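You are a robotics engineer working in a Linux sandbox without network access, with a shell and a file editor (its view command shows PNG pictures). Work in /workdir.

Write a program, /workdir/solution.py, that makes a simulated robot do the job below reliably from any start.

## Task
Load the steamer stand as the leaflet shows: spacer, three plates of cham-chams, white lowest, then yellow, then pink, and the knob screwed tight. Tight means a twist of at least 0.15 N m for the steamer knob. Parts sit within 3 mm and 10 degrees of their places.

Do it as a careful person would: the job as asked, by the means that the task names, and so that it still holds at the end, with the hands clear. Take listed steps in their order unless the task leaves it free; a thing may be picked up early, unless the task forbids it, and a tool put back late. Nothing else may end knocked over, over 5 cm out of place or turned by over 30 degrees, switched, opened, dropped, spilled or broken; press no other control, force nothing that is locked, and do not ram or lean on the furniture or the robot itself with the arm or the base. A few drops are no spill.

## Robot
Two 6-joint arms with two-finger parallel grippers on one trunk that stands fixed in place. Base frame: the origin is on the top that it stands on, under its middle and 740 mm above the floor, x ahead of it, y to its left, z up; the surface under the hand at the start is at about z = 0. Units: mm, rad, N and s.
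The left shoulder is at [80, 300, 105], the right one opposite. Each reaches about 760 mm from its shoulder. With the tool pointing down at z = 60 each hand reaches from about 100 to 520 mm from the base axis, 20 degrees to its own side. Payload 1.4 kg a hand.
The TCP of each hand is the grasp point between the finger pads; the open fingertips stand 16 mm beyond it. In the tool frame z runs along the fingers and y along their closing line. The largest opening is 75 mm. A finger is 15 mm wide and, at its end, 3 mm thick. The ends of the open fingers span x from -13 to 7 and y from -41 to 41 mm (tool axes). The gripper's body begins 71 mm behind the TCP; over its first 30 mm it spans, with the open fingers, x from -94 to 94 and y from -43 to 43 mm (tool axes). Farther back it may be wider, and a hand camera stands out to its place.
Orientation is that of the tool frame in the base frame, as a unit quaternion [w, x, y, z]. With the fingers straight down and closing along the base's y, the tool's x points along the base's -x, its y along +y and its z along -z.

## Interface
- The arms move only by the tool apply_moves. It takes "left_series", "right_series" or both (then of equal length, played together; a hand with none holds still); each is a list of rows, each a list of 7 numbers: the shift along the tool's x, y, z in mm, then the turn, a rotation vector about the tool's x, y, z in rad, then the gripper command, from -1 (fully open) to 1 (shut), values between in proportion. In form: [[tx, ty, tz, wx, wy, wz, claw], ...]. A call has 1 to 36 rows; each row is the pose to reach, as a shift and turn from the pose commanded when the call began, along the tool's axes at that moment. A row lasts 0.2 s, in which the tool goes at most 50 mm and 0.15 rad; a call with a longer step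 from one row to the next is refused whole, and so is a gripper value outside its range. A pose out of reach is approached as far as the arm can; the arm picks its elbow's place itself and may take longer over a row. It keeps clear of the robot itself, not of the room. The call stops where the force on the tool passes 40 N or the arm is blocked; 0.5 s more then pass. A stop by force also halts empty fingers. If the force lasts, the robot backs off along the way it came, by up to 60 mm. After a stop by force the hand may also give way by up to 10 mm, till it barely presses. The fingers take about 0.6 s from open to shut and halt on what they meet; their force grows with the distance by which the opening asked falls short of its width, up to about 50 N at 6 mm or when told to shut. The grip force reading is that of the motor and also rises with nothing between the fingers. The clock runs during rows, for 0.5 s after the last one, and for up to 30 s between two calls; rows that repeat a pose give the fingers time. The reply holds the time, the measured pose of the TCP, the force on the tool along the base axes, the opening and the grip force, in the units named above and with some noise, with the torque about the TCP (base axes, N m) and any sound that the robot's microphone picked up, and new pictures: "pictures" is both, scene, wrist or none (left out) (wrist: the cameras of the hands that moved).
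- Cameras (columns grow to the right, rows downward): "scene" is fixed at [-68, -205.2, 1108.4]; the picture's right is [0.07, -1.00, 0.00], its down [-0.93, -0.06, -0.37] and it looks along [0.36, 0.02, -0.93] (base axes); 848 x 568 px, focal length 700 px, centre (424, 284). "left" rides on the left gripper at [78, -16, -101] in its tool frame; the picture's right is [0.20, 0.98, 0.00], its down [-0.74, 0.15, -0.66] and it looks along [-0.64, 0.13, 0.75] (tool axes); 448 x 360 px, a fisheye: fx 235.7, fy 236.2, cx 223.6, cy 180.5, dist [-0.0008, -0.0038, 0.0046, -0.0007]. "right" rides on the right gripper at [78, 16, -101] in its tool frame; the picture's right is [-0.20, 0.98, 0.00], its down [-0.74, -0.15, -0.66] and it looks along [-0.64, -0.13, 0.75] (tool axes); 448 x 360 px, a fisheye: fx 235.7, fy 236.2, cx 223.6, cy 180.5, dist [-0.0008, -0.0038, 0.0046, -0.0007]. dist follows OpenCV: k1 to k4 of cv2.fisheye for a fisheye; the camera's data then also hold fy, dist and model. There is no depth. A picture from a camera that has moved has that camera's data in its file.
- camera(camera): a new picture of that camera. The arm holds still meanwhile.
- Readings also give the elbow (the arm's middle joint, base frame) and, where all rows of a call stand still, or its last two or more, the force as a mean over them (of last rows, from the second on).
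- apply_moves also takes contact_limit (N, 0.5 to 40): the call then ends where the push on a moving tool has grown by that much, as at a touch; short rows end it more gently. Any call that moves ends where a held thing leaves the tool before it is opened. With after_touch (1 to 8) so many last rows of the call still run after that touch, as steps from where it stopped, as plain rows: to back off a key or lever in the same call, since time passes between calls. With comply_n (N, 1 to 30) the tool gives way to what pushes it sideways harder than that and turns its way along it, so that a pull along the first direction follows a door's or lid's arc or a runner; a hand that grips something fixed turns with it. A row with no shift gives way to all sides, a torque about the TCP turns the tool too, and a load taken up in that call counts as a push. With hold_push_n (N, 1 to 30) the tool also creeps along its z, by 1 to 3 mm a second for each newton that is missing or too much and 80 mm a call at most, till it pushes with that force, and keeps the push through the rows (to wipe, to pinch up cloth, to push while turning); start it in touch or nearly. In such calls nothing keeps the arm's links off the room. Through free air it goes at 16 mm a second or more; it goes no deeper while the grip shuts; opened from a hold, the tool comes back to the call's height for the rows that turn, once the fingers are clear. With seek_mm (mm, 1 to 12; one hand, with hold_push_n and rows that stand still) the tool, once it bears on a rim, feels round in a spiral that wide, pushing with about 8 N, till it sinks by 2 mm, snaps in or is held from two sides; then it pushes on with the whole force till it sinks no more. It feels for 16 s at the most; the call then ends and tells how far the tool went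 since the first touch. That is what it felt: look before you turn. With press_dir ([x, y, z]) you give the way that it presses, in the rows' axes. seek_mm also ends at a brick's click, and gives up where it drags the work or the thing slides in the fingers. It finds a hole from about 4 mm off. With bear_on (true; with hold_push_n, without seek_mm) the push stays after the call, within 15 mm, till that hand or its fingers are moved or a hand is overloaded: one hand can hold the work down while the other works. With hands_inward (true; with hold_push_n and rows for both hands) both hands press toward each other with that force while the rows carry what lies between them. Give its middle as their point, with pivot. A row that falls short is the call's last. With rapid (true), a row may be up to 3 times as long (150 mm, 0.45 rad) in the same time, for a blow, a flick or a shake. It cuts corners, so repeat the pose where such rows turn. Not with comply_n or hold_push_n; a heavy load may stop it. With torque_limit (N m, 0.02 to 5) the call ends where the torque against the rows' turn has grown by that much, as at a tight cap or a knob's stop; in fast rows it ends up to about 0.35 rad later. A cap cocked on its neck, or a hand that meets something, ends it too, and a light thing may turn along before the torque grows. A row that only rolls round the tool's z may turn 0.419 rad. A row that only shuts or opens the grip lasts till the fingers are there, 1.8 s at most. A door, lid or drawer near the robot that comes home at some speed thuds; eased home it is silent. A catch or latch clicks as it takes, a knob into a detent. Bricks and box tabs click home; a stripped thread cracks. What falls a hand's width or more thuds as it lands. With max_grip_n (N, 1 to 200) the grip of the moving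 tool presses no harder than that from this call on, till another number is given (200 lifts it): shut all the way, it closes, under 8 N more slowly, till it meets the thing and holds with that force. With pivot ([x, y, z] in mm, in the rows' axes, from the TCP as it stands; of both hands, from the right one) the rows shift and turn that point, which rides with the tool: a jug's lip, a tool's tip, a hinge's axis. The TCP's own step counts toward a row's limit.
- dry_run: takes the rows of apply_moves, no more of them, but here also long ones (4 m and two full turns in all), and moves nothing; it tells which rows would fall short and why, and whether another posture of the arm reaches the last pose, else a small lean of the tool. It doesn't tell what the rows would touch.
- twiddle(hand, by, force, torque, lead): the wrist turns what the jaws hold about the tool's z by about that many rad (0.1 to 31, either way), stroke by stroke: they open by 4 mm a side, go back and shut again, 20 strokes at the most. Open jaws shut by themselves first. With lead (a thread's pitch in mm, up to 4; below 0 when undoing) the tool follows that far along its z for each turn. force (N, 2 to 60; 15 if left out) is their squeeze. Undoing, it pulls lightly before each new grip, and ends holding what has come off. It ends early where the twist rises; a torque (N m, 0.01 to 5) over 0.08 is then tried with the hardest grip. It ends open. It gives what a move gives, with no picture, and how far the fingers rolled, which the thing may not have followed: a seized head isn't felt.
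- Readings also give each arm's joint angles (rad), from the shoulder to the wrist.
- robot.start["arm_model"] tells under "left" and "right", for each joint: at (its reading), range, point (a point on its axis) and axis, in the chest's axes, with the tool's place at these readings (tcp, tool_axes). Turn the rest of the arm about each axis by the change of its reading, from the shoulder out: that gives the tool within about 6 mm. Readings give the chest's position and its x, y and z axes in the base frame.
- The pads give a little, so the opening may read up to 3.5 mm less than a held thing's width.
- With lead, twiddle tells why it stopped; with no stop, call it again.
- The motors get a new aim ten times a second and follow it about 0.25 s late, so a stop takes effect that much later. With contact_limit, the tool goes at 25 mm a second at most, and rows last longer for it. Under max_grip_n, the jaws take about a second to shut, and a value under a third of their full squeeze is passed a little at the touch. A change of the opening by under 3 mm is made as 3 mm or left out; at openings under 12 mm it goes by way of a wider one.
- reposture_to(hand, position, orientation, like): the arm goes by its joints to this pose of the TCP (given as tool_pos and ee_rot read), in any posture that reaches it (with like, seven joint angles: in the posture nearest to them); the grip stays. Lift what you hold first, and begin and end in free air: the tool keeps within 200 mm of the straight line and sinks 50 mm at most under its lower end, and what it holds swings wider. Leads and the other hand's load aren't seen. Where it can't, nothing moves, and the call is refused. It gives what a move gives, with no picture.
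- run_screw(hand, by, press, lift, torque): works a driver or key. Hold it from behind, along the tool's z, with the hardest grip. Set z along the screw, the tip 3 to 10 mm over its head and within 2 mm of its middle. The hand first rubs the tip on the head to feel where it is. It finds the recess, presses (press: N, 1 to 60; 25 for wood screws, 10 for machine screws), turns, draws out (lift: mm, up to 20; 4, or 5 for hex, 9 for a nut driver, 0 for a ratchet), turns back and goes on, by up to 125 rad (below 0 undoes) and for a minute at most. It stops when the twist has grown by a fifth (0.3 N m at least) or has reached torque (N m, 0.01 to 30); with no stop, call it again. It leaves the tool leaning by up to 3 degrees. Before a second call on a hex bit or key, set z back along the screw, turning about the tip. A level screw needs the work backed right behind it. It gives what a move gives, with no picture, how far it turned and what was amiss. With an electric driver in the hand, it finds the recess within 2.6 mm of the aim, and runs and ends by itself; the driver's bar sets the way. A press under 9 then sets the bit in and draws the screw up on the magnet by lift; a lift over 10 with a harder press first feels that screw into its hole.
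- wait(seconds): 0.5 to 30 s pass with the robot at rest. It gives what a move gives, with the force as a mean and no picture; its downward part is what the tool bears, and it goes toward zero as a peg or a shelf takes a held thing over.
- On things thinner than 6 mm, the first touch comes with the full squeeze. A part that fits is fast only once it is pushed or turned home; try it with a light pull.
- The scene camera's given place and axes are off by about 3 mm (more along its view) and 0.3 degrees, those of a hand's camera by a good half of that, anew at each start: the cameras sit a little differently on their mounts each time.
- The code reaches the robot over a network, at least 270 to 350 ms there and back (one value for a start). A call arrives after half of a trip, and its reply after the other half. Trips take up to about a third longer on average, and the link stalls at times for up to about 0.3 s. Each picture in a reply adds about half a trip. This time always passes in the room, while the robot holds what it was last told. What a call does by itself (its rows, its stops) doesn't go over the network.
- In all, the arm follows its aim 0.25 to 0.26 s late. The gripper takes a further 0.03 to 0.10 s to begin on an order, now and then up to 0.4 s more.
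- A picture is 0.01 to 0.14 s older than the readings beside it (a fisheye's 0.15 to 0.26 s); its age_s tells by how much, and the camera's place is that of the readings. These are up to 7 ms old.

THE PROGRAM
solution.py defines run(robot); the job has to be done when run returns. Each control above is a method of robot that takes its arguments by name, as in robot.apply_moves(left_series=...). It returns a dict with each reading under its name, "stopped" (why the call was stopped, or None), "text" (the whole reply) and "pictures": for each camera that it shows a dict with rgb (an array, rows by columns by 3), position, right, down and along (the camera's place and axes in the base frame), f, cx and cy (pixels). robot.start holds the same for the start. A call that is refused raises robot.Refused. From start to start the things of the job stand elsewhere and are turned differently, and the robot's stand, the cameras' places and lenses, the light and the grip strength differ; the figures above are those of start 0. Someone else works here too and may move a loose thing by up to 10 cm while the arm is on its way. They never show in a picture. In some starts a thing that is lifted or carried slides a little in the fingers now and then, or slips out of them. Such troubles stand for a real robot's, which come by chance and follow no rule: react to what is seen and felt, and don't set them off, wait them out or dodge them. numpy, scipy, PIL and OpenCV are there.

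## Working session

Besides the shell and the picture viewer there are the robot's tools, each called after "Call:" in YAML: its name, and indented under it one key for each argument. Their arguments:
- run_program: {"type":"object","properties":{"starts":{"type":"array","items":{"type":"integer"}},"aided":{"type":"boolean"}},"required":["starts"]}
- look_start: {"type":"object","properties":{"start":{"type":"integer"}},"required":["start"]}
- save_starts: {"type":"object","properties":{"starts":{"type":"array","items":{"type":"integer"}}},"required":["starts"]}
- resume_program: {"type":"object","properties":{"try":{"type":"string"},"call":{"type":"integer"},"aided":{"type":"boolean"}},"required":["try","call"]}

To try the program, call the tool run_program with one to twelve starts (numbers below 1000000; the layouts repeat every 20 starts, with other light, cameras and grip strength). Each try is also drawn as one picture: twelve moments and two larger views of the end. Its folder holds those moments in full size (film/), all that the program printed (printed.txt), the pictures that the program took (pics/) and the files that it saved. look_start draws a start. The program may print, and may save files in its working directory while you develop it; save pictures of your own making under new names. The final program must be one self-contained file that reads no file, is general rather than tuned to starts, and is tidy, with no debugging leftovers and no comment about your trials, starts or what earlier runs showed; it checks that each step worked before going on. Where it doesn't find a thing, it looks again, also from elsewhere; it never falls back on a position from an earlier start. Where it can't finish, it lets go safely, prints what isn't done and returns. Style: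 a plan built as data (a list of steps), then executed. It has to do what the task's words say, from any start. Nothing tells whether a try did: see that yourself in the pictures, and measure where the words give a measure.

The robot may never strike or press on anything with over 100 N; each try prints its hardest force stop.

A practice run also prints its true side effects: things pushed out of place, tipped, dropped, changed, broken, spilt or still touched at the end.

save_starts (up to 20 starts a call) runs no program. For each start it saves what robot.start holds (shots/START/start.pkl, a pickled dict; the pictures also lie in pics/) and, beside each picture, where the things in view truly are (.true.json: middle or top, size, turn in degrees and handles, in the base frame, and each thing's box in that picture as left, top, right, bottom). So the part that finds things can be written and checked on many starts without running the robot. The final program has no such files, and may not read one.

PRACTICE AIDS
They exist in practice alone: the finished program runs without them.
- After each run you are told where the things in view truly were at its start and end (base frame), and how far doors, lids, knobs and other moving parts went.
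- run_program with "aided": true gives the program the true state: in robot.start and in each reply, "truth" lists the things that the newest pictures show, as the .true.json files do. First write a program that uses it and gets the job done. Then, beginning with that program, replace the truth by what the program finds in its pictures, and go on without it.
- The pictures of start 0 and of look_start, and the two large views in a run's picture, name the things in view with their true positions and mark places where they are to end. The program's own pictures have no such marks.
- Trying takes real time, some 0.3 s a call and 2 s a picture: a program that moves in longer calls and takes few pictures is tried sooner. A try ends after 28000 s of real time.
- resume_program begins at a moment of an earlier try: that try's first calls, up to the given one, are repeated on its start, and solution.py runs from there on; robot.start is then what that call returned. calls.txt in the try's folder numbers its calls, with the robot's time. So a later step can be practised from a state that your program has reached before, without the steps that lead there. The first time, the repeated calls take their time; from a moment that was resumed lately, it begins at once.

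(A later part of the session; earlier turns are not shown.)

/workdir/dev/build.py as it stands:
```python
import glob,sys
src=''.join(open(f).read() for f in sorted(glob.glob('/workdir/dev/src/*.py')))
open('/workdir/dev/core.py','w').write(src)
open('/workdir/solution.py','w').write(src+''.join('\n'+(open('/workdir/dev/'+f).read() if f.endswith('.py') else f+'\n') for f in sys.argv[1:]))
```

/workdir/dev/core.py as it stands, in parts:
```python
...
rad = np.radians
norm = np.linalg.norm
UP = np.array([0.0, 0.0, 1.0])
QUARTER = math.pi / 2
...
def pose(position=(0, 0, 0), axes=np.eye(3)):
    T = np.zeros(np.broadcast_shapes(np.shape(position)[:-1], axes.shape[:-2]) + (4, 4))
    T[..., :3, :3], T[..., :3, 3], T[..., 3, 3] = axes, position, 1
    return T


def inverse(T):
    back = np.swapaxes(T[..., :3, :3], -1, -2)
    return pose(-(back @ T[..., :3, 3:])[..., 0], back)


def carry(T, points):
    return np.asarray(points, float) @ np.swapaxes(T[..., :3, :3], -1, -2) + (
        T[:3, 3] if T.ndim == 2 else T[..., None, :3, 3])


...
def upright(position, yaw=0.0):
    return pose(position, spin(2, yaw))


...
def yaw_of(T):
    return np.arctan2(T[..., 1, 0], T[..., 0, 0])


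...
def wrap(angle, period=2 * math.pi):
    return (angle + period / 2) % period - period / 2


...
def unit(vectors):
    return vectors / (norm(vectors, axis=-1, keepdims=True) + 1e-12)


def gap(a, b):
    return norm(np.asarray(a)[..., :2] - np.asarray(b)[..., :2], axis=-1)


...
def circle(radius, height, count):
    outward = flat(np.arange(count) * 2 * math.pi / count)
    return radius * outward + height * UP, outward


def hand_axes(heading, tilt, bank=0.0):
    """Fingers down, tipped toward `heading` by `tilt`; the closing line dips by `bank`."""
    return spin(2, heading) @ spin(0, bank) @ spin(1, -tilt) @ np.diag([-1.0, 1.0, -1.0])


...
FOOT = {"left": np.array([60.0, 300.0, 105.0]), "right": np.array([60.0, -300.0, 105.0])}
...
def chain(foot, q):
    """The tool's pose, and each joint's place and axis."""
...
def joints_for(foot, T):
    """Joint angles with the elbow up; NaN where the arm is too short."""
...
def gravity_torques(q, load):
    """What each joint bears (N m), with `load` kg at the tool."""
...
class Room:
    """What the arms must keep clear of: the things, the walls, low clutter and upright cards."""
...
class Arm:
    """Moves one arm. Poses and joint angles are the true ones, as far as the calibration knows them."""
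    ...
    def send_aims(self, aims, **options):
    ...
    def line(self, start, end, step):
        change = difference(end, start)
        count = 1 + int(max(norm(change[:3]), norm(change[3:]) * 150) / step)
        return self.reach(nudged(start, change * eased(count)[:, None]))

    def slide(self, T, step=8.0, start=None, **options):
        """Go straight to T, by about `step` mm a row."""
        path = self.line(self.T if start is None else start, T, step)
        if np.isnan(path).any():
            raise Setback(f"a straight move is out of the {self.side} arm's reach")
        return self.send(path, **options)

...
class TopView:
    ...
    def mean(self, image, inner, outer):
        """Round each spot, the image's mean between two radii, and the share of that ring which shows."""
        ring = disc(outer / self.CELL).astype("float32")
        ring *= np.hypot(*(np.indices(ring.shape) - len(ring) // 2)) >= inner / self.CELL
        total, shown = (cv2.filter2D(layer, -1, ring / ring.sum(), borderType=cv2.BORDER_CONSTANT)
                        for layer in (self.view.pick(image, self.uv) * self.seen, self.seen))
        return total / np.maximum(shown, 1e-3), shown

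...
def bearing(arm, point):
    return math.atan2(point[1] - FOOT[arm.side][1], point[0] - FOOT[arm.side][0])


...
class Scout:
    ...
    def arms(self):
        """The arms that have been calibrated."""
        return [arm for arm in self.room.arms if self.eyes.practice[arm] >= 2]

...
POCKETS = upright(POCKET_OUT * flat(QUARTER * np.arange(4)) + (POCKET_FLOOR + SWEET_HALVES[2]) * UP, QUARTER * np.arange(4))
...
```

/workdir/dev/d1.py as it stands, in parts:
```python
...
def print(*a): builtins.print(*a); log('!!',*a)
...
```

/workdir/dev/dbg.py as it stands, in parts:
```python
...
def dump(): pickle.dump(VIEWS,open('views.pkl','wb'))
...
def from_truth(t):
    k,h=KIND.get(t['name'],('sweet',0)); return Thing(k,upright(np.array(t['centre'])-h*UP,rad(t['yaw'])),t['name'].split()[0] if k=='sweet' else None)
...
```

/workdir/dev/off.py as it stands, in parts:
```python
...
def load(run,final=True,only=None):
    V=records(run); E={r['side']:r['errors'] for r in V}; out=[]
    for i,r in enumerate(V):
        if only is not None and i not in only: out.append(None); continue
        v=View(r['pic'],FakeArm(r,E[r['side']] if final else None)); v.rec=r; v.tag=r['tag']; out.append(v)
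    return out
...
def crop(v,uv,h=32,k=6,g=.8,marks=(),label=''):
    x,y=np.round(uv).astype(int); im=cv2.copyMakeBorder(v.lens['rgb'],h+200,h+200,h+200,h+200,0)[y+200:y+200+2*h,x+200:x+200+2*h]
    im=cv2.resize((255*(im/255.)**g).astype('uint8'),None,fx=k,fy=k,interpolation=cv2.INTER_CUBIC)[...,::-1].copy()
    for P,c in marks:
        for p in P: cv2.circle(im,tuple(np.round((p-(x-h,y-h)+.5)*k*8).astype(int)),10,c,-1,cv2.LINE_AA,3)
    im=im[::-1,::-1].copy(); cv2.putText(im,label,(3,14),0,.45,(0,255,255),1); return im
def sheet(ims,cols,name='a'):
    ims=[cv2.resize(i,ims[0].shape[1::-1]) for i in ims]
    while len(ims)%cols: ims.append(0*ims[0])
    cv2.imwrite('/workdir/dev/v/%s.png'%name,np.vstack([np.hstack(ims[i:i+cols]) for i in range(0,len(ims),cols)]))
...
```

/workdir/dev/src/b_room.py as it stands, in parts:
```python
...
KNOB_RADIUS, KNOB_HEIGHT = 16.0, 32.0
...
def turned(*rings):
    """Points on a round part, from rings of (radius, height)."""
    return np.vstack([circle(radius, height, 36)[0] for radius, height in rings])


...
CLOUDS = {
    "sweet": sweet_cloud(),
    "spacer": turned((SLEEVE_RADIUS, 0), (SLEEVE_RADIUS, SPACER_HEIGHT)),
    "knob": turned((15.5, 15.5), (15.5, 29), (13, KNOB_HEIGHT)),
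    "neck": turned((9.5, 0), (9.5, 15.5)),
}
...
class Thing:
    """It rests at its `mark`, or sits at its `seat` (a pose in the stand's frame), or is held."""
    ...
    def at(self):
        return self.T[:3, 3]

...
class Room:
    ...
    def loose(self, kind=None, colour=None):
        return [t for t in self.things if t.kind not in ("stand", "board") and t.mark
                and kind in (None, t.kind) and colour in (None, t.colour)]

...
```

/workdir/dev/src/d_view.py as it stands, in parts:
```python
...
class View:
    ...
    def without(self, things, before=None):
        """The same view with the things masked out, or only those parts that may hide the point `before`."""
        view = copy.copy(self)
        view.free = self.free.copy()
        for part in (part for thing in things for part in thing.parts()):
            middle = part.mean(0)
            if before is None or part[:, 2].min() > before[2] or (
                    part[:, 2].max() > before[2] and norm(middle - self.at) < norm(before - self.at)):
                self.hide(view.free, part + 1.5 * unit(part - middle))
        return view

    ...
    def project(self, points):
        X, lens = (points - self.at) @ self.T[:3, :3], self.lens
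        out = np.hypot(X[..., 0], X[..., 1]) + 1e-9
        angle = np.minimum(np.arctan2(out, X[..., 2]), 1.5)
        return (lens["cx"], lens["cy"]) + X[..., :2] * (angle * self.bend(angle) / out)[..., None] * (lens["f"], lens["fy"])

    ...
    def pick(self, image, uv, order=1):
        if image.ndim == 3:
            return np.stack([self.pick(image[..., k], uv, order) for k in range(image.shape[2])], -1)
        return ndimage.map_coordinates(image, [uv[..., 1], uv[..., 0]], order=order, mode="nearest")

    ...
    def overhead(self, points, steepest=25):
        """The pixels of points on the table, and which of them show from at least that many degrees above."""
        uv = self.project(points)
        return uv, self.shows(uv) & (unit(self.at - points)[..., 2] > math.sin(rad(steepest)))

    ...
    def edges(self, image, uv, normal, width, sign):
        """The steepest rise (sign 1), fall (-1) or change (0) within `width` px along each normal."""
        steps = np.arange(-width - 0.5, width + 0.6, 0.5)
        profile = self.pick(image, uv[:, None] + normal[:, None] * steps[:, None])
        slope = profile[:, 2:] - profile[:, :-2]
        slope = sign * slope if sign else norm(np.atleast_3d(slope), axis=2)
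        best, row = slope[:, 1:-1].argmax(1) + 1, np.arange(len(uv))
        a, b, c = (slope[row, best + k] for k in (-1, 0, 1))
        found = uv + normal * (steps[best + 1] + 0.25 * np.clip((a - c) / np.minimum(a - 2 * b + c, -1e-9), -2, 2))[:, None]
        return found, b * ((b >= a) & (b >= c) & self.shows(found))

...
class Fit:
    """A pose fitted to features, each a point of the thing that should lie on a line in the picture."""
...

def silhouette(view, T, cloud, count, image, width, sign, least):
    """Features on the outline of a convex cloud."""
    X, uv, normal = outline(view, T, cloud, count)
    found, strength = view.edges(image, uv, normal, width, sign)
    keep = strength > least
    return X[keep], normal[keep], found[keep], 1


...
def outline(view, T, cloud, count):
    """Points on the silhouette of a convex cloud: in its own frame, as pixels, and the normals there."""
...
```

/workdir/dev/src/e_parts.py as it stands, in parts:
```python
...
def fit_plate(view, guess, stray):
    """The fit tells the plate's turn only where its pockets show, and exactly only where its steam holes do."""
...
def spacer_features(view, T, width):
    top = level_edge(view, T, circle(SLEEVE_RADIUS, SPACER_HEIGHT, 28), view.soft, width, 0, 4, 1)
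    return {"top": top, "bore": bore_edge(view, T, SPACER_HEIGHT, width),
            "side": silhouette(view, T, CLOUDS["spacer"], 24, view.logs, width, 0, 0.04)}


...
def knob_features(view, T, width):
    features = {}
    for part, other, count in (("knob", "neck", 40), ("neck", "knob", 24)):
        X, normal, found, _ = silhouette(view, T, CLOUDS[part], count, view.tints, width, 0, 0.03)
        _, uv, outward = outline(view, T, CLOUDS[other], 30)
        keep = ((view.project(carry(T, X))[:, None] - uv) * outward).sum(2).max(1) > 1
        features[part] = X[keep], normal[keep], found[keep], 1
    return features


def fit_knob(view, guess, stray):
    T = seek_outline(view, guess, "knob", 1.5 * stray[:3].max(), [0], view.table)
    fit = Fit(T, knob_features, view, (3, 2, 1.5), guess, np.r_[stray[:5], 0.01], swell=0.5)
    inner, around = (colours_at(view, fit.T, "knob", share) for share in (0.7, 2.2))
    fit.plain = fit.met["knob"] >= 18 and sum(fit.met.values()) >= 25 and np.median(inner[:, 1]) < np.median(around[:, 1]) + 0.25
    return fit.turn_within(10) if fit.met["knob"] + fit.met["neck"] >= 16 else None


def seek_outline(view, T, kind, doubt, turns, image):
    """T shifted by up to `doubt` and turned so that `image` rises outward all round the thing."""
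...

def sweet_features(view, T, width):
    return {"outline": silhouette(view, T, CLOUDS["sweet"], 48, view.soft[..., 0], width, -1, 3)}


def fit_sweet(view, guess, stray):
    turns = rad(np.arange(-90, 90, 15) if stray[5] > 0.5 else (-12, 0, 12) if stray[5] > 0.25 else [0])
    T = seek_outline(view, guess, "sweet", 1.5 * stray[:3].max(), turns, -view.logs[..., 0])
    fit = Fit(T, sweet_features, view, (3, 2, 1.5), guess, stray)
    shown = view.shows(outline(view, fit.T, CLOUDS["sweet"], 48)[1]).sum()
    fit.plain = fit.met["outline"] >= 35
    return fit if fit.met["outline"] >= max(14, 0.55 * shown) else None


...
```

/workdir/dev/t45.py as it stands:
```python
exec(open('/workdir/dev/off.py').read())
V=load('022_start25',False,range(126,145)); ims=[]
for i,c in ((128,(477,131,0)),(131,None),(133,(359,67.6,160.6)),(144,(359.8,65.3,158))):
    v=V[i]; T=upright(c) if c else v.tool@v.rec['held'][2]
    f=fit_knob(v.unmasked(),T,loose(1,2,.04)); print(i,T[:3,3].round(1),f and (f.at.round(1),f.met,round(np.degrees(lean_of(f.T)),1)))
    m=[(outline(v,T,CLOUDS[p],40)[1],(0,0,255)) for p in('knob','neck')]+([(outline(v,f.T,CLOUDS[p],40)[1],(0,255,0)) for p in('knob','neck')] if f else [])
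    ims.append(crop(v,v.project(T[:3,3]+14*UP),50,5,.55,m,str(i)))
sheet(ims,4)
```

View /workdir/dev/v/a.png

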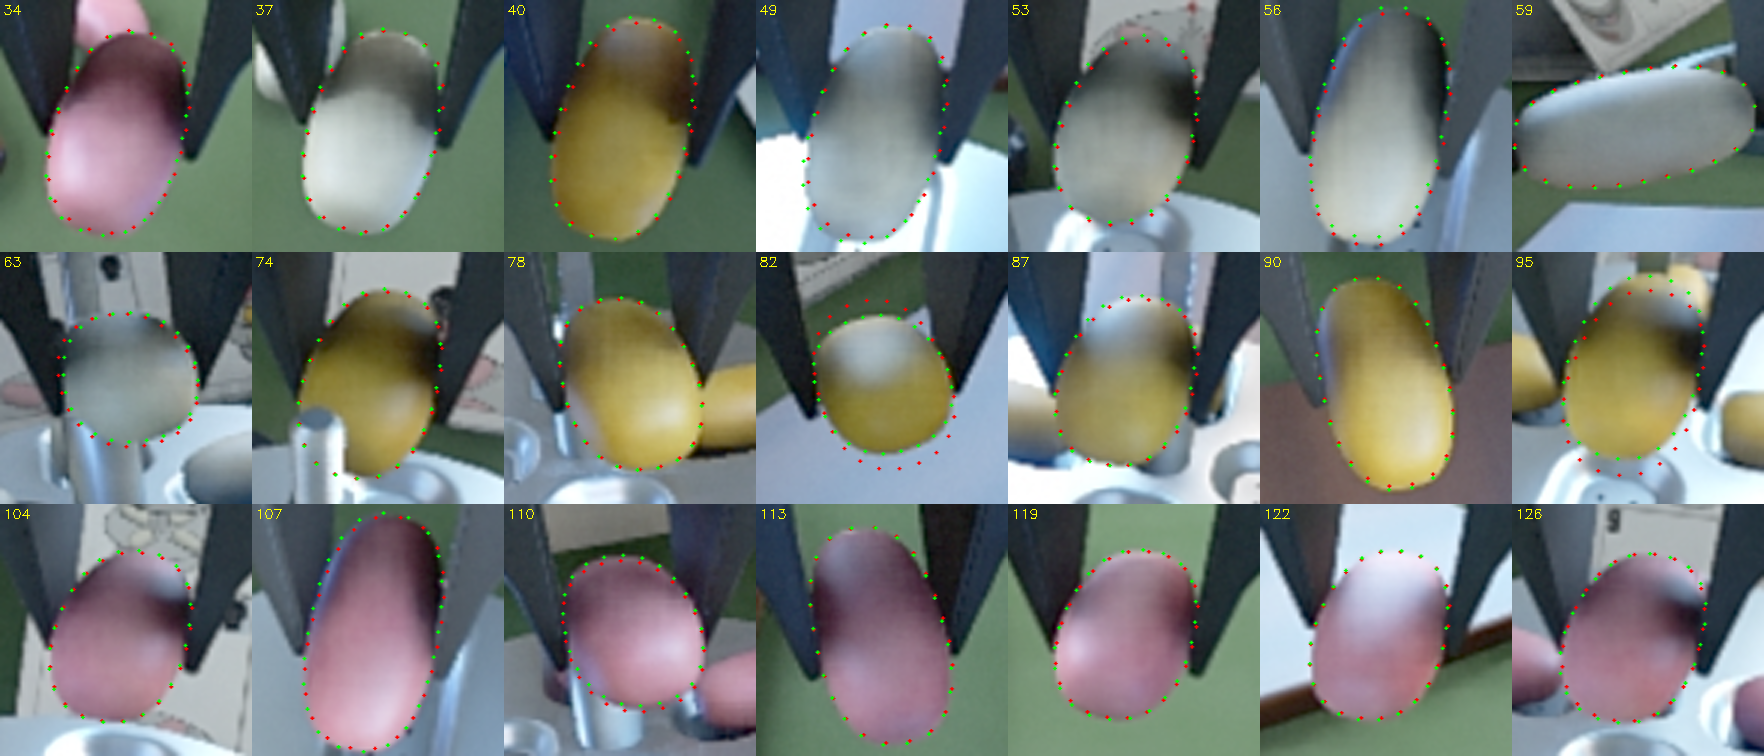

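```bash
cd /workdir/dev; cp -r src src_bak4; python3 - <<'E'
import re
def sub(f,a,b,n=1):
    s=open('src/'+f).read(); assert s.count(a)>=1,(f,a); open('src/'+f,'w').write(s.replace(a,b) if n==0 else s.replace(a,b,n))
sub('d_view.py','''        """The steepest rise (sign 1), fall (-1) or change (0) within `width` px along each normal."""
        steps = np.arange(-width - 0.5, width + 0.6, 0.5)
        profile = self.pick(image, uv[:, None] + normal[:, None] * steps[:, None])
        slope = profile[:, 2:] - profile[:, :-2]
        slope = sign * slope if sign else norm(np.atleast_3d(slope), axis=2)
''','''        """The steepest rise (sign 1), fall (-1) or change of colour (0) within `width` px along each normal."""
        steps = np.arange(-width - 1, width + 1.1, 0.5)
        profile = self.pick(image, uv[:, None] + normal[:, None] * steps[:, None])
        slope = profile[:, 3:-1] - profile[:, 1:-3]
        slope = sign * slope if sign else (slope * unit(profile[:, -1:] - profile[:, :1])).sum(2)
''')
sub('d_view.py','steps[best + 1] + 0.25','steps[best + 2] + 0.25')
sub('d_view.py','''            if before is None or part[:, 2].min() > before[2] or (
                    part[:, 2].max() > before[2] and norm(middle - self.at) < norm(before - self.at)):''','''            if before is None or part[:, 2].min() > before[2] or (
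                    part[:, 2].max() > before[2] and gap(middle, self.at) < gap(before, self.at)):''')
sub('e_parts.py','''    return {"outline": silhouette(view, T, CLOUDS["sweet"], 48, view.soft[..., 0], width, -1, 3)}''','''    return {"outline": silhouette(view, T, CLOUDS["sweet"], 48, view.soft, width, 4)}''')
sub('e_parts.py','''    T = seek_outline(view, guess, "sweet", 1.5 * stray[:3].max(), turns, -view.logs[..., 0])
    fit = Fit(T, sweet_features, view, (3, 2, 1.5), guess, stray)
''','''    fit = fit_outline(view, guess, stray, "sweet", sweet_features, turns, [view.logs @ way for way in ((-1, 0, 0), (-3, 1, 2))])
''')
sub('e_parts.py','''def fit_sweet(view, guess, stray):
''','''def fit_sweet(view, guess, stray):
    """It is redder than the table and the board, and of a warmer hue than the steel."""
''')
sub('e_parts.py','''def fit_knob(view, guess, stray):
    T = seek_outline(view, guess, "knob", 1.5 * stray[:3].max(), [0], view.table)
    fit = Fit(T, knob_features, view, (3, 2, 1.5), guess, np.r_[stray[:5], 0.01], swell=0.5)
''','''def fit_knob(view, guess, stray):
    """It is less green than the table, and darker than anything else."""
    fit = fit_outline(view, guess, np.r_[stray[:5], 0.01], "knob", knob_features, [0], [view.table, view.logs[..., 1]])
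''')
sub('e_parts.py','''def sweet_features(''','''def fit_outline(view, guess, stray, kind, features, turns, images):
    starts = [seek_outline(view, guess, kind, 1.5 * stray[:3].max(), turns, image) for image in images]
    return max((Fit(T, features, view, (3, 2, 1.5), guess, stray) for T in starts), key=lambda fit: fit.score)


def sweet_features(''')
sub('e_parts.py','count, view.tints, width, 0, 0.03)','count, view.tints, width, 0.03)')
sub('e_parts.py','24, view.logs, width, 0, 0.04)','24, view.logs, width, 0.04)')
sub('d_view.py','def silhouette(view, T, cloud, count, image, width, sign, least):','def silhouette(view, T, cloud, count, image, width, least):')
sub('d_view.py','''    X, uv, normal = outline(view, T, cloud, count)
    found, strength = view.edges(image, uv, normal, width, sign)''','''    X, uv, normal = outline(view, T, cloud, count)
    found, strength = view.edges(image, uv, normal, width, 0)''')
sub('b_room.py','''turned((15.5, 15.5), (15.5, 29), (13, KNOB_HEIGHT))''','''turned((13, 16), (15.6, 18.5), (15.6, 29), (13, KNOB_HEIGHT))''')
sub('b_room.py','''turned((9.5, 0), (9.5, 15.5))''','''turned((9.8, 0), (9.8, 16))''')
E
python3 build.py dbg.py d1.py; cd ..; python3 dev/t45.py; cat > dev/t50.py <<'E'
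exec(open('/workdir/dev/off.py').read())
V=load('022_start25',False); ims=[]
for i,v in enumerate(V):
    r=v.rec
    if not(v.tag.startswith('fill') or i in(65,66,97,98,129,130)): continue
    TH=[]
    for k,c,X,s in r['things']:
        t=Thing(k,X,c); t.seat=s; TH.append(t)
    top=max([t for t in TH if t.kind=='plate' and t.stacked],key=lambda t:t.at[2])
    p=fit_plate(v.without([t for t in TH if t is not top],top.at+5*UP),top.T,loose(7,7,.05))
    if not p: print(i,'no plate'); continue
    P=upright(p.at,yaw_of(top.T)+(wrap(yaw_of(p.T)-yaw_of(top.T),QUARTER) if 'dots' in p.met else 0))
    tp=[t for t in r['truth'] if 'plate' in t['name'] and gap(t['centre'],top.at)<30 and abs(t['centre'][2]-20-top.at[2])<9]
    out='%d plate %s y%.1f/%.1f %s true %s'%(i,p.at.round(1),np.degrees(wrap(yaw_of(p.T),QUARTER)),np.degrees(wrap(yaw_of(top.T),QUARTER)),list(p.met.values()),[(t['centre'],t['yaw']) for t in tp])
    for t in TH:
        if t.kind=='sweet' and t.stacked and t.at[2]>top.at[2]:
            G=P@inverse(top.seat)@t.seat; c=v.without([x for x in TH if x is not t],G[:3,3]); sh=c.overhead(carry(G,CLOUDS['sweet'][::5]),18)[1].mean()
            if sh<.6: continue
            f=fit_sweet(c,G,loose(4,.4,.03,.2)); k=gap(POCKETS[:,:3,3],(inverse(P)@G)[:3,3]).argmin()
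            D=f and inverse(P@POCKETS[k])@f.T
            tr=[(inverse(P@POCKETS[k])@from_truth(x).T) for x in r['truth'] if 'cham' in x['name'] and norm(np.array(x['centre'])-G[:3,3])<12]
            out+='\n    k%d sh%.2f'%(k,sh)+(' %s y%.1f met%d'%(D[:3,3].round(1),np.degrees(wrap(yaw_of(D),math.pi)),f.met['outline']) if f else ' none')+''.join('  true %s y%.0f'%(X[:3,3].round(1),np.degrees(wrap(yaw_of(X),math.pi))) for X in tr)
            ims.append(crop(v,v.project(G[:3,3]),42,2.5,.8,[(outline(v,f.T,CLOUDS['sweet'],24)[1],(0,255,0))] if f else [],'%d k%d'%(i,k)))
    print(out)
sheet(ims[:45],9,'b')
E
python3 dev/t50.py
```

```text
128 [477. 131.   0.] (array([477. , 131.2,   0.6]), {'knob': 26, 'neck': 13}, np.float64(1.6))
131 [357.8  68.3 188.2] (array([358.7,  68.9, 187.9]), {'knob': 15, 'neck': 7}, np.float64(2.4))
133 [359.   67.6 160.6] (array([359.5,  67.3, 160.3]), {'knob': 18, 'neck': 16}, np.float64(1.6))
144 [359.8  65.3 158. ] (array([359.9,  65.1, 156.6]), {'knob': 31, 'neck': 11}, np.float64(3.4))
50 plate [360.1  67.   36.4] y0.1/0.0 [71, 48] true [([359.0, 69.0, 55.0], -90.0)]
    k3 sh1.00 [-3.   0.1  0.1] y-0.1 met40  true [-4.  -1.2 -0.6] y-0
54 plate [359.9  66.9  36. ] y-1.5/0.1 [70, 23] true [([359.0, 68.0, 55.0], -92.0)]
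    k3 sh1.00 [-3.   0.6  0.2] y0.8 met42  true [-4.1  0.3 -0.2] y-0
    k0 sh0.86 [ 2.4  2.1 -0. ] y8.2 met21  true [-1.9  3.3 -1.2] y-0
57 plate [358.9  66.9  35.6] y-0.7/-0.2 [79] true [([359.0, 68.0, 55.0], -92.0)]
    k3 sh0.64 [-3.3 -0.5  0. ] y-0.9 met31  true [-4.1  0.3  0.2] y-1
    k0 sh1.00 [-1.4  1.7  0. ] y-0.2 met36  true [-0.9  2.2 -0.8] y-2
    k1 sh1.00 [ 1.8 -0.8  0. ] y1.9 met45  true [ 3.1 -0.9 -0.8] y2
64 plate [359.4  67.   35.9] y1.1/-0.5 [103] true [([359.0, 68.0, 55.0], -91.0)]
    k3 sh1.00 none  true [-4.  -0.1 -0.1] y0
    k2 sh1.00 [ 2.1 -0.6 -0. ] y-0.6 met46  true [ 1.4 -1.6 -1.1] y-1
    k1 sh1.00 [ 2.   2.4 -0. ] y5.2 met38  true [ 3.   0.8 -2.1] y3
65 plate [359.7  66.9  35.7] y0.6/-0.4 [106] true [([359.0, 68.0, 55.0], -91.0)]
    k3 sh0.66 none  true [-4.1 -0.4  0.1] y0
    k0 sh1.00 none  true [-2.7  4.4  0.1] y-1
    k2 sh1.00 [ 1.4 -1.1  0. ] y-1.9 met41  true [ 1.7 -1.7 -0.9] y-1
    k1 sh1.00 [2.7 1.1 0.1] y4.5 met37  true [ 3.1  1.1 -1.9] y3
66 plate [359.7  67.2  35.7] y1.6/-0.4 [103] true [([359.0, 68.0, 55.0], -91.0)]
    k3 sh1.00 [-3.2  0.6  0. ] y1.0 met42  true [-3.8 -0.4  0.1] y0
    k0 sh1.00 [-1.7  3.5  0. ] y0.4 met36  true [-2.8  4.1  0.1] y-1
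    k2 sh1.00 [ 1.4 -0.4  0.1] y-1.9 met40  true [ 1.8 -1.5 -0.9] y-1
75 plate [359.1  66.9  75.6] y-5.2/-0.5 [75, 42] true [([359.0, 68.0, 95.0], -95.0)]
    k0 sh0.69 [-0.4  0.9  0. ] y1.6 met27  true [-0.1  2.2 -0.8] y1
79 plate [359.2  67.2  75.5] y-4.9/-2.2 [94, 26] true [([359.0, 68.0, 95.0], -95.0)]
    k3 sh1.00 [-1.1 -1.9  0. ] y4.8 met47  true [-2.4 -2.5 -0.7] y5
    k0 sh0.98 [0.1 1.  0. ] y-0.7 met40  true [-0.2  1.7 -0.7] y1
88 plate [359.2  67.4  76. ] y-5.2/-3.1 [88, 21] true [([359.0, 68.0, 95.0], -95.0)]
    k0 sh0.89 none  true [-0.2  1.7 -1.2] y2
    k1 sh1.00 [ 0.5 -0.1 -0. ] y0.7 met42  true [ 0.8 -0.5 -1.2] y1
96 plate [358.8  66.9  75.9] y-1.5/-3.5 [86] true [([359.0, 68.0, 95.0], -95.0)]
    k2 sh1.00 [-0.6 -2.8  0.1] y-1.5 met44  true [-0.9 -3.4 -1.1] y-2
    k3 sh0.75 [-1.4 -1.9  0. ] y-0.2 met20  true [-2.8 -3.2 -0.1] y3
    k1 sh0.65 [ 0.1 -1.4  0.1] y-0.3 met30  true [ 1.3 -2.4 -1.1] y-1
97 plate [359.6  68.1  75.5] y-3.0/-3.5 [102] true [([359.0, 68.0, 95.0], -95.0)]
    k2 sh1.00 [-0.5 -2.7  0.1] y-0.9 met38  true [-0.2 -2.1 -0.7] y-1
    k3 sh1.00 [-1. -3. -0.] y4.4 met30  true [-1.6 -3.8  0.3] y4
    k1 sh1.00 [-0.1 -1.  -0. ] y-0.9 met44  true [ 0.1 -1.6 -0.7] y-0
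98 plate [359.1  67.1  75.7] y-5.1/-3.6 [98] true [([359.0, 68.0, 95.0], -95.0)]
    k2 sh1.00 [-0.9 -2.4 -0.1] y-0.7 met37  true [-0.6 -3.1 -0.9] y-1
    k0 sh1.00 [-0.1  0.1 -0. ] y0.5 met33  true [-0.1  0.8  0.1] y1
    k1 sh1.00 [ 0.3 -1.5  0. ] y-0.8 met46  true [ 1.1 -1.9 -0.9] y-0
105 plate [358.9  67.5 115.3] y-3.5/-3.5 [74, 42] true [([359.0, 68.0, 135.0], 86.0)]
    k0 sh0.64 [1.3 1.4 0. ] y-2.0 met27  true [2.  2.5 0.5] y-1
108 plate [358.8  67.8 115.4] y-3.3/-3.5 [81, 38] true [([359.0, 68.0, 135.0], 87.0)]
    k0 sh1.00 [1.5 1.6 0.1] y-1.4 met35  true [2.2 2.  0.4] y-2
    k1 sh1.00 [1.8 0.  0.1] y-1.7 met42  true [ 2.3 -0.5 -0.6] y-2
111 plate [359.1  67.4 115.5] y-3.1/-3.4 [103, 29] true [([359.0, 68.0, 135.0], 87.0)]
    k0 sh1.00 [2.  2.1 0.1] y-5.2 met45  true [1.9 2.2 0.3] y-2
    k3 sh1.00 [ 0.  -0.7  0. ] y0.8 met45  true [-0.5 -0.6  0.3] y1
127 plate [359.3  67.9 115.5] y-4.4/-3.4 [85] true [([359.0, 68.0, 135.0], 87.0)]
    k1 sh0.88 [ 1.4  1.3 -0. ] y-2.2 met26  true [ 2.1  0.1 -0.7] y-2
    k3 sh0.91 none  true [ 0.1 -0.6  0.3] y1
    k2 sh1.00 [ 0.8 -0.4  0. ] y0.3 met39
129 plate [359.   67.2 116. ] y-4.5/-3.4 [92] true [([359.0, 68.0, 135.0], 87.0)]
    k0 sh0.66 none  true [ 1.9  2.6 -0.2] y-2
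    k1 sh1.00 [1.9 0.8 0. ] y-2.6 met42  true [ 2.9 -0.1 -1.2] y-2
    k2 sh1.00 [ 0.5 -0.5 -0. ] y0.6 met42
130 plate [359.5  67.7 115.5] y-4.9/-3.4 [88] true [([359.0, 68.0, 135.0], 87.0)]
    k1 sh0.69 [1.1 0.8 0. ] y-0.4 met35  true [ 2.3  0.3 -0.7] y-2
    k3 sh1.00 [ 0.4 -0.4  0. ] y2.4 met38  true [-0.2 -0.7  0.3] y1
    k2 sh1.00 [ 0.5 -0.2  0.1] y0.0 met45
```

View /workdir/dev/v/b.png

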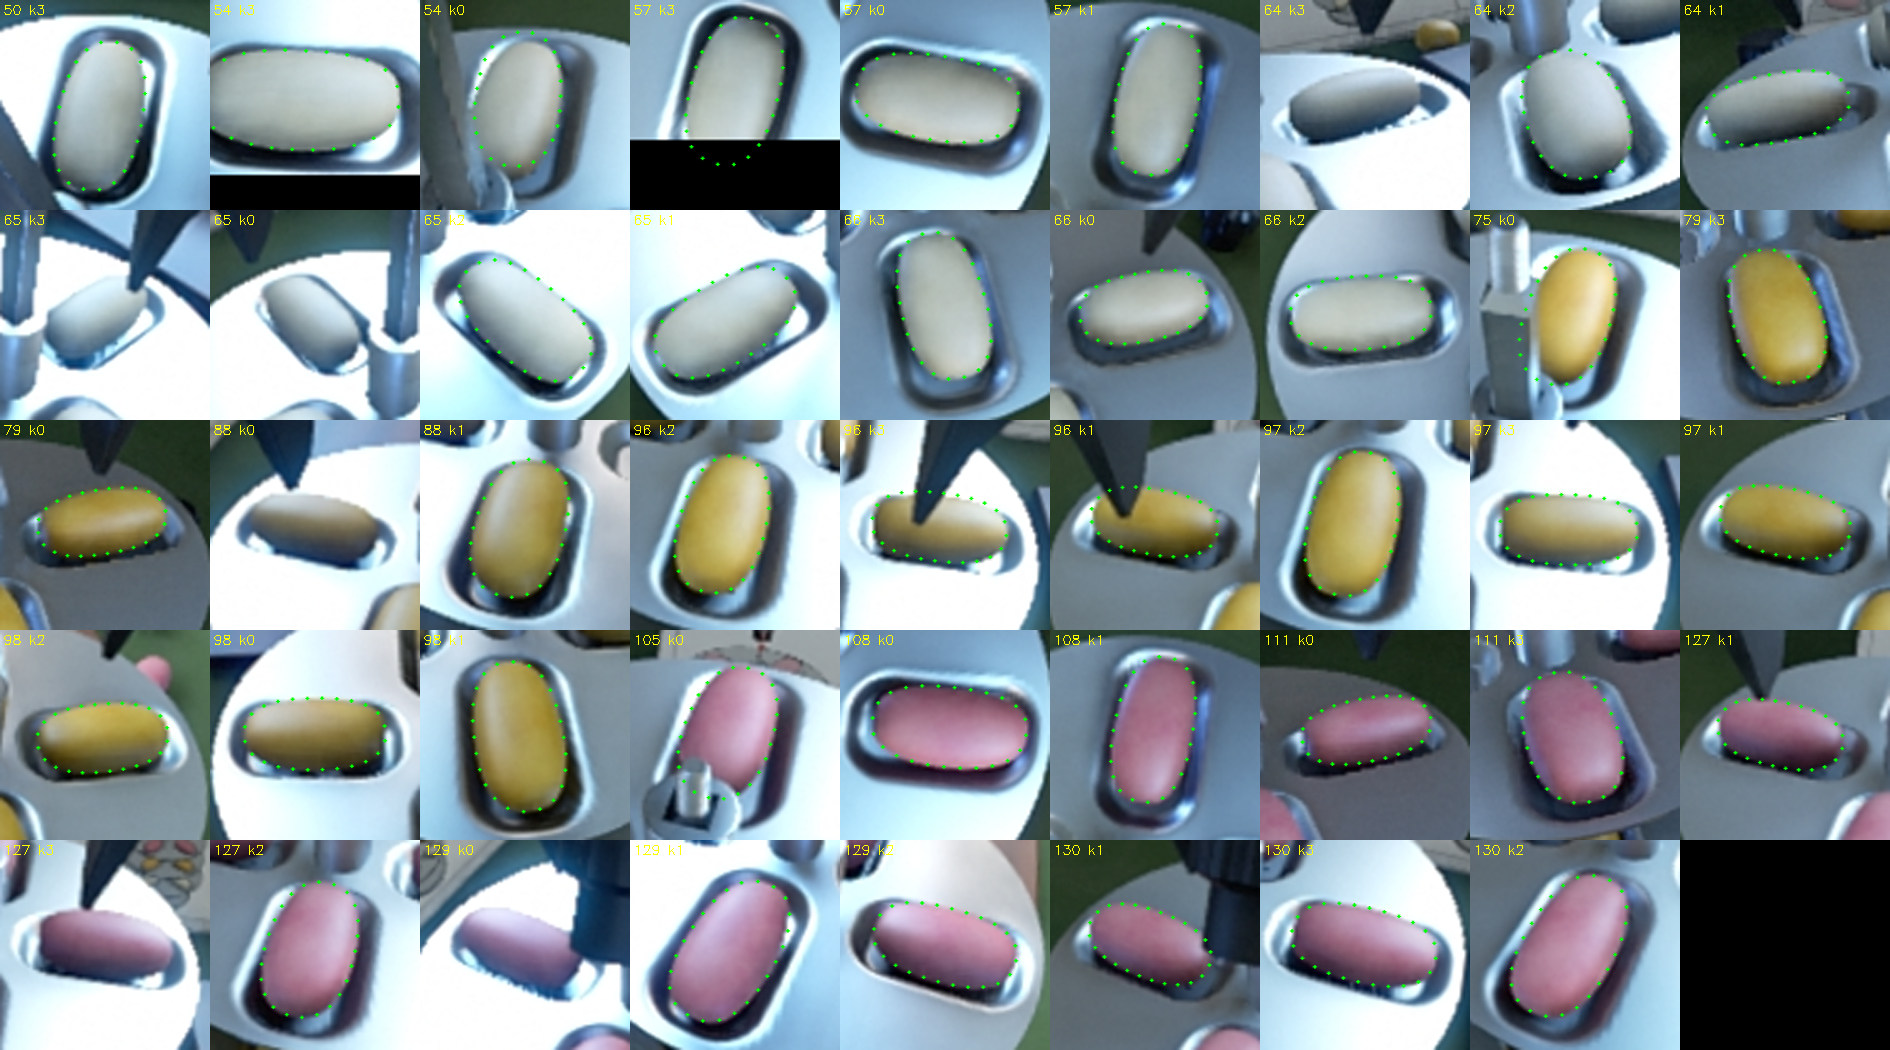

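```bash
cd /workdir; awk '/^== 4/,/^== 9/' runs/022_start25/log.txt | grep -v '^!!' | cut -c1-150 | grep -v "opening" | sed 's/TRUE.*//' | head -90
```

```text
== 4 [199 v48 t503] lay the white cham-chams in it
[199 v48 t503] take left white cham-cham at [207.  77.  10.] [  0. -20. -17. -27.] h-93 t-0 b8 -> [360.  21.  48.] h-47 t-0 b8 w24 cost 0.4
   down [ 0.2 -0.2 -0.9]
   v49 in hand [0. 0. 0. 0. 0. 0.] 24.2 est [351.  20.  95.] 
   down [ 0.3 -0.6  0.1]
[224 v52 t558] take left white cham-cham at [ 301. -135.   22.] [  0. -67. -30. -26.] h-78 t16 b8 -> [406.  67.  48.] h34 t16 b8 w24 cost 0.6
   down [ 0.6 -0.4  1.1]
   v53 in hand [0. 0. 0. 0. 0. 0.] 24.2 est [403.  56.  99.] 
   down [ 1.3 -1.1  3.1]
[247 v55 t607] take left white cham-cham at [171.  12.  10.] [   0.  -47. -121.  -58.] h101 t-16 b0 -> [360. 113.  48.] h121 t-16 b0 w24 cost 1.0
   down [ 0.8 -1.2  1.5]
   v56 in hand [-0.3  0.2 -0.2 -3.3 -5.7 -0.5] 23.8 est [359. 112.  95.] 
   down [-0.6 -0.3  0.4]
[266 v58 t645] take right white cham-cham askew at [ 510. -155.   12.] [  0.  -1. -20.  -1.] h-5 t40 b0 -> [ 416. -208.   22.] h-75 t40 b0 w46 cost 8.
   down [ 1.4 -0.8  1.2]
   v59 in hand [ 0.4  0.1 -0.2 -0.9  1.5 -0.5] 45.5 est [ 416. -210.   70.] 
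   down [-0.1  0.6  1.6]
   v60 put [ 416.8 -212.    22. ] [  0. -13. -20.  -8.] 
[290 v62 t693] take right white cham-cham at [ 416. -211.   22.] [  0. -14. -31. -28.] h15 t40 b0 -> [314.  67.  48.] h-56 t40 b0 w24 cost 1.2
   down [-0.3 -0.2  1.1]
   v63 in hand [0. 0. 0. 0. 0. 0.] 23.5 est [315.  65.  96.] 
   down [ 0.6 -0.2  2.7]
   pocket 0 [-3.   0.8  0.8] y1 t1
   pocket 2 [ 2.   0.8 -1.2] y4 t1
   pocket 1 [-2.1  3.8  0.8] y0 t1
   pocket 3 [ 1.  -0.2 -0.2] y0 t1
== 5 [313 v65 t736] put plate 2 on the stand
[318 v67 t755] stack [359.7  67.1   0.3] y-0 
[318 v67 t755] take left plate at [452. 275.   0.]  h5 t35 b0 -> [360.  67. 150.] h37 t35 b0 w18 cost 0.6
   down [-0.3 -0.6  0.5]
   v68 in hand [-0.3  0.3  0.2  0.1  0.  -0. ] 17.6 est [357.  70. 185.] 
   height 156.4 yaw -0
   height 139.6 yaw -0
   height 82.5 yaw -0
[348 v71 t814] stack [359.5  67.    0.1] y-1 
== 6 [348 v71 t814] lay the yellow cham-chams in it
[352 v73 t829] take left yellow cham-cham at [337. 339.  10.] [  0. -26. -25. -54.] h67 t16 b0 -> [406.  67.  88.] h34 t16 b0 w24 cost 0.2
   down [ 1.9 -0.2  2.9]
   v74 in hand [0. 0. 0. 0. 0. 0.] 23.8 est [405.  69. 138.] 
   down [1.6 0.1 3. ]
[375 v77 t874] take right yellow cham-cham at [ 407. -146.   22.] [  0. -16. -25. -67.] h-44 t24 b0 -> [358.  21.  88.] h42 t24 b0 w24 cost 1.1
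   down [-0.2 -0.1  0.6]
   v78 in hand [-0.2 -0.4  0.3 -8.3 -0.2  8.4] 23.7 est [361.  19. 137.] 
   down [ 0.9 -0.7  0.2]
[394 v80 t911] take right yellow cham-cham askew at [503. -89.  13.] [0. 0. 0. 0.] h-36 t24 b8 -> [ 390. -104.   22.] h-61 t24 b8 w24 cost 4.8 RELAY
   down [1.9 0.3 5.1]
[412 v81 t940] take right yellow cham-cham askew at [503. -89.  13.] [0. 0. 0. 0.] h-37 t24 b8 -> [ 390. -104.   22.] h-61 t24 b8 w24 cost 4.9 RELAY
   down [0.5 0.5 0.1]
   v82 in hand [0. 0. 0. 0. 0. 0.] 24.4 est [ 388. -111.   68.] 
   down [-0.4  0.1  0.9]
   v83 put [ 388.1 -103.5   22. ] [-4.  0. -1. -4.] 
[439 v86 t990] take left yellow cham-cham at [ 389. -103.   22.] [  0. -16. -18. -20.] h22 t24 b0 -> [361. 113.  88.] h-61 t24 b0 w24 cost 0.9
   down [ 0.4  0.5 -0.2]
   v87 in hand [ 0.  -0.3 -1.8 -3.   2.6  1.7] 23.7 est [362. 114. 140.] 
   down [-0.4 -0.2 -0.8]
[460 v89 t1033] take right yellow cham-cham askew at [ 496. -241.   11.] [0. 0. 0. 0.] h-94 t-0 b0 -> [ 338. -104.   22.] h55 t-0 b0 w24 cost 17.5 REL
   down [ 0.7  0.2 -1.3]
   v90 in hand [ 0.2  0.1  0.6 -2.4 -2.1 -0.4] 23.7 est [ 338. -105.   68.] 
   down [ 1.9 -1.6  1.2]
   v91 put [ 335.1 -103.2   22. ] [  0.  -9.  -4. -20.] 
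[488 v94 t1096] take left yellow cham-cham at [ 335. -103.   22.] [  0. -30. -25. -48.] h-33 t16 b0 -> [313.  70.  88.] h39 t16 b0 w24 cost 0.7
   down [ 0.6 -0.6  2.5]
   v95 in hand [0. 0. 0. 0. 0. 0.] 23.8 est [312.  66. 137.] 
   down [0.9 0.  0.2]
   pocket 0 [-1.6 -2.1  0.8] y5 t0
   pocket 3 [-0.7 -1.1 -0.2] y0 t0
   pocket 1 [0.1 1.  0.8] y2 t0
   pocket 2 [ 0.3 -1.  -0.2] y1 t0
== 7 [508 v97 t1138] put plate 3 on the stand
[512 v99 t1149] stack [359.2  67.3   0.3] y-4 
[512 v99 t1149] take left plate at [470. 509.  -0.]  h-65 t35 b0 -> [359.  67. 150.] h34 t35 b0 w18 cost 0.1
   down [0.5 0.  0.5]
   v100 in hand [-0.6  0.2  1.   0.2 -0.2 -0.1] 17.6 est [358.  69. 182.] 
   height 155.0 yaw -4
   height 139.0 yaw -4
   height 115.8 yaw -4
[542 v103 t1204] stack [359.2  67.6   0.1] y-3 
== 8 [542 v103 t1204] lay the pink cham-chams in it
[542 v103 t1204] take left pink cham-cham at [ 196. -106.   10.] [  0. -58. -48. -57.] h-17 t24 b0 -> [405.  65. 128.] h31 t24 b0 w24 cost 0.4
   down [ 0.7 -0.6  2.7]
   v104 in hand [0. 0. 0. 0. 0. 0.] 23.7 est [403.  63. 178.] 
   down [-1.  -0.5 -1.4]
[563 v106 t1242] take left pink cham-cham at [233. -25.  10.] [  0. -30. -91. -74.] h-73 t-16 b0 -> [362. 114. 128.] h118 t-16 b0 w24 cost 1.0
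   down [ 0.8 -0.2 -0.2]
   v107 in hand [ 0.6  0.6  0.1 -1.   4.  -2.7] 23.8 est [360. 112. 178.] 
   down [ 0.4 -0.9  0.8]
[584 v109 t1291] take left pink cham-cham at [ 221. -237.   10.] [  0. -42. -38. -56.] h-45 t32 b8 -> [313.  71. 128.] h39 t32 b8 w24 cost 1.2
[589 v109 t1304] take right pink cham-cham at [ 221. -237.   10.] [  0. -42. -38. -56.] h42 t32 b0 -> [356.  22. 128.] h40 t32 b0 w24 cost 0.8
   down [ 0.2 -0.3  0.8]
   v110 in hand [-1.7 -0.6  0.3 -5.6 -0.6  4.3] 23.7 est [358.  21. 177.] 
```

```bash
cd /workdir/dev; cat > x7.py <<'E'
def run(robot):
    room=Room(); room.arms=[Arm(robot,side,room) for side in FOOT]; D=[]
    for a,P,t in ((room.arms[0],(400,150,230),16),(room.arms[1],(300,-250,230),30)):
        a.slide(pose([*a.T[:2,3],215],hand_axes(0,rad(30))),15); a.slide(pose(P,hand_axes(bearing(a,P)+.5,rad(t))),15)
        q0=joints_for(pose(FOOT[a.side]),a.aim); off=0
        def go(q,tag,rows=1):
            a.send_aims([chain(pose(FOOT[a.side]),q)[0]]*rows); D.append((a.side,tag,q,a.motors.copy(),a.reply['time'],gravity_torques(q,0)))
        for k,(step,n) in enumerate(((.15,20),(-.15,24),(.5,7),(-.5,7))):
            for i in range(n):
                off+=step; go(q0+rad(off),k)
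            for i in range(3): go(q0+rad(off),10+k)
    pickle.dump(D,open('stair.pkl','wb'))
E
python3 build.py dbg.py x7.py
```

```text
(no output)
```

Call:
run_program:
  starts: [25,21]
  aided: true

```text
start 25: the program ran to its end; ended at 162 s after 145 calls; force stops 0; side effects: none; picture: runs/023_start25/film.png
truly, at the start (base frame, mm): steamer stand middle [359.0, 69.0, 84.0], turned -86.0 degrees; spacer sleeve middle [338.0, 192.0, 12.0], turned -127.0 degrees; steamer plate middle [229.0, 271.0, 20.0], turned -91.0 degrees; white cham-cham middle [406.0, -46.0, 10.0], turned 8.0 degrees; white cham-cham middle [171.0, 13.0, 10.0], turned 32.0 degrees; white cham-cham middle [300.0, -134.0, 22.0], turned -139.0 degrees; white cham-cham middle [510.0, -155.0, 10.0], turned 104.0 degrees; steamer plate middle [471.0, 510.0, 20.0], turned 52.0 degrees; yellow cham-cham middle [406.0, -145.0, 22.0], turned -19.0 degrees; yellow cham-cham middle [495.0, -241.0, 10.0], turned 93.0 degrees; yellow cham-cham middle [496.0, 38.0, 10.0], turned -105.0 degrees; yellow cham-cham middle [502.0, -89.0, 12.0], turned -12.0 degrees; steamer plate middle [453.0, 276.0, 20.0], turned -89.0 degrees; pink cham-cham middle [310.0, -44.0, 10.0], turned 39.0 degrees; pink cham-cham middle [220.0, -236.0, 10.0], turned 62.0 degrees; pink cham-cham middle [195.0, -105.0, 10.0], turned -90.0 degrees
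truly, at the end (base frame, mm): steamer stand middle [359.0, 69.0, 84.0], turned -86.0 degrees; spacer sleeve middle [338.0, 192.0, 12.0], turned -127.0 degrees; steamer plate middle [229.0, 271.0, 20.0], turned -91.0 degrees; white cham-cham middle [406.0, -46.0, 10.0], turned 8.0 degrees; white cham-cham middle [171.0, 13.0, 10.0], turned 32.0 degrees; white cham-cham middle [300.0, -134.0, 22.0], turned -139.0 degrees; white cham-cham middle [510.0, -155.0, 10.0], turned 104.0 degrees; steamer plate middle [471.0, 510.0, 20.0], turned 52.0 degrees; yellow cham-cham middle [406.0, -145.0, 22.0], turned -19.0 degrees; yellow cham-cham middle [495.0, -241.0, 10.0], turned 93.0 degrees; yellow cham-cham middle [496.0, 38.0, 10.0], turned -105.0 degrees; yellow cham-cham middle [502.0, -89.0, 12.0], turned -12.0 degrees; steamer plate middle [453.0, 276.0, 20.0], turned -89.0 degrees; pink cham-cham middle [310.0, -44.0, 10.0], turned 39.0 degrees; pink cham-cham middle [220.0, -236.0, 10.0], turned 62.0 degrees; pink cham-cham middle [195.0, -105.0, 10.0], turned -90.0 degrees

start 21: the program ran to its end; ended at 161 s after 145 calls; force stops 0; side effects: none; picture: runs/023_start21/film.png
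truly, at the start (base frame, mm): steamer stand middle [356.0, 259.0, 84.0], turned -91.0 degrees; spacer sleeve middle [145.0, 312.0, 12.0], turned 127.0 degrees; steamer plate middle [208.0, 446.0, 20.0], turned -67.0 degrees; white cham-cham middle [238.0, 241.0, 10.0], turned -85.0 degrees; white cham-cham middle [382.0, 163.0, 10.0], turned -168.0 degrees; white cham-cham middle [181.0, 198.0, 10.0], turned -115.0 degrees; white cham-cham middle [497.0, 52.0, 15.0], turned 155.0 degrees; steamer plate middle [318.0, 695.0, 20.0], turned 71.0 degrees; yellow cham-cham middle [166.0, 104.0, 10.0], turned -2.0 degrees; yellow cham-cham middle [506.0, -40.0, 10.0], turned 137.0 degrees; yellow cham-cham middle [208.0, -120.0, 10.0], turned -88.0 degrees; yellow cham-cham middle [259.0, 23.0, 22.0], turned 12.0 degrees; steamer plate middle [553.0, 455.0, 20.0], turned -41.0 degrees; pink cham-cham middle [188.0, 45.0, 10.0], turned 149.0 degrees; pink cham-cham middle [410.0, -55.0, 22.0], turned -48.0 degrees; pink cham-cham middle [414.0, 22.0, 22.0], turned -89.0 degrees
truly, at the end (base frame, mm): steamer stand middle [356.0, 259.0, 84.0], turned -91.0 degrees; spacer sleeve middle [145.0, 312.0, 12.0], turned 127.0 degrees; steamer plate middle [208.0, 446.0, 20.0], turned -67.0 degrees; white cham-cham middle [238.0, 241.0, 10.0], turned -85.0 degrees; white cham-cham middle [382.0, 163.0, 10.0], turned -168.0 degrees; white cham-cham middle [181.0, 198.0, 10.0], turned -115.0 degrees; white cham-cham middle [497.0, 52.0, 15.0], turned 155.0 degrees; steamer plate middle [318.0, 695.0, 20.0], turned 71.0 degrees; yellow cham-cham middle [166.0, 104.0, 10.0], turned -2.0 degrees; yellow cham-cham middle [506.0, -40.0, 10.0], turned 137.0 degrees; yellow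 cham-cham middle [208.0, -120.0, 10.0], turned -88.0 degrees; yellow cham-cham middle [259.0, 23.0, 22.0], turned 12.0 degrees; steamer plate middle [553.0, 455.0, 20.0], turned -41.0 degrees; pink cham-cham middle [188.0, 45.0, 10.0], turned 149.0 degrees; pink cham-cham middle [410.0, -55.0, 22.0], turned -48.0 degrees; pink cham-cham middle [414.0, 22.0, 22.0], turned -89.0 degrees
```

```bash
cd /workdir; cat > dev/t51.py <<'E'
import pickle,numpy as np,cv2
W,H=300,230; im=np.full((4*H,6*W,3),255,'uint8'); r=0
for run in('023_start25','023_start21'):
  D=pickle.load(open('runs/%s/stair.pkl'%run,'rb'))
  for side in('left','right'):
    d=[x for x in D if x[0]==side]; c=np.degrees([x[2] for x in d]); m=np.degrees([x[3] for x in d]); m-=c[0]; c=c-c[0]
    for j in range(6):
        o=np.array([j*W+10,r*H+150]); f=lambda i,y:(int(o[0]+i*4),int(o[1]-y*36))
        for y in range(-2,4): cv2.line(im,f(0,y),f(70,y),(220,220,220),1)
        for i in range(len(d)):
            cv2.circle(im,f(i,c[i,j]),1,(255,0,0),-1); cv2.circle(im,f(i,m[i,j]),2,(0,0,255),-1)
        cv2.putText(im,'j%d tau %.1f'%(j,d[0][5][j]),(j*W+10,r*H+14),0,.45,(0,0,0),1)
    e=c-m; up=np.array([x[1] for x in d]); k=np.arange(len(d))
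    print(run,side,'lag up',e[16:20].mean(0).round(2),'down',e[43:47].mean(0).round(2),'big up',e[55:57].mean(0).round(2),'big down',e[65:67].mean(0).round(2))
    r+=1
cv2.imwrite('dev/v/a.png',im)
E
python3 dev/t51.py
```

```text
023_start25 left lag up [ 0.01  0.67 -1.11  2.94  0.25  0.19] down [-0.07 -0.23  0.19 -0.05 -0.15 -0.09] big up [ 0.2   0.41 -0.39  2.69  0.22  0.11] big down [ 0.14 -0.21 -0.26  0.04 -0.43  0.15]
023_start25 right lag up [-0.16  0.13 -0.    0.3   0.44 -0.25] down [-0.06 -0.48  0.11 -0.41 -0.27 -0.09] big up [0.2  0.13 0.06 0.39 0.34 0.11] big down [-0.22 -0.33 -0.18 -0.06 -0.28 -0.21]
023_start21 left lag up [ 0.23  1.95 -2.91  2.83  0.48 -0.02] down [ 0.    0.85 -2.    1.41 -0.12  0.11] big up [ 0.49  1.71 -2.4   2.63  0.33  0.28] big down [-0.02  0.9  -1.99  1.33 -0.15 -0.  ]
023_start21 right lag up [0.07 0.05 0.23 0.04 0.19 0.01] down [-0.24 -0.2  -0.08 -0.34 -0.12 -0.07] big up [0.19 0.25 0.15 0.2  0.23 0.28] big down [-0.15 -0.4  -0.09 -0.46 -0.27  0.03]
```

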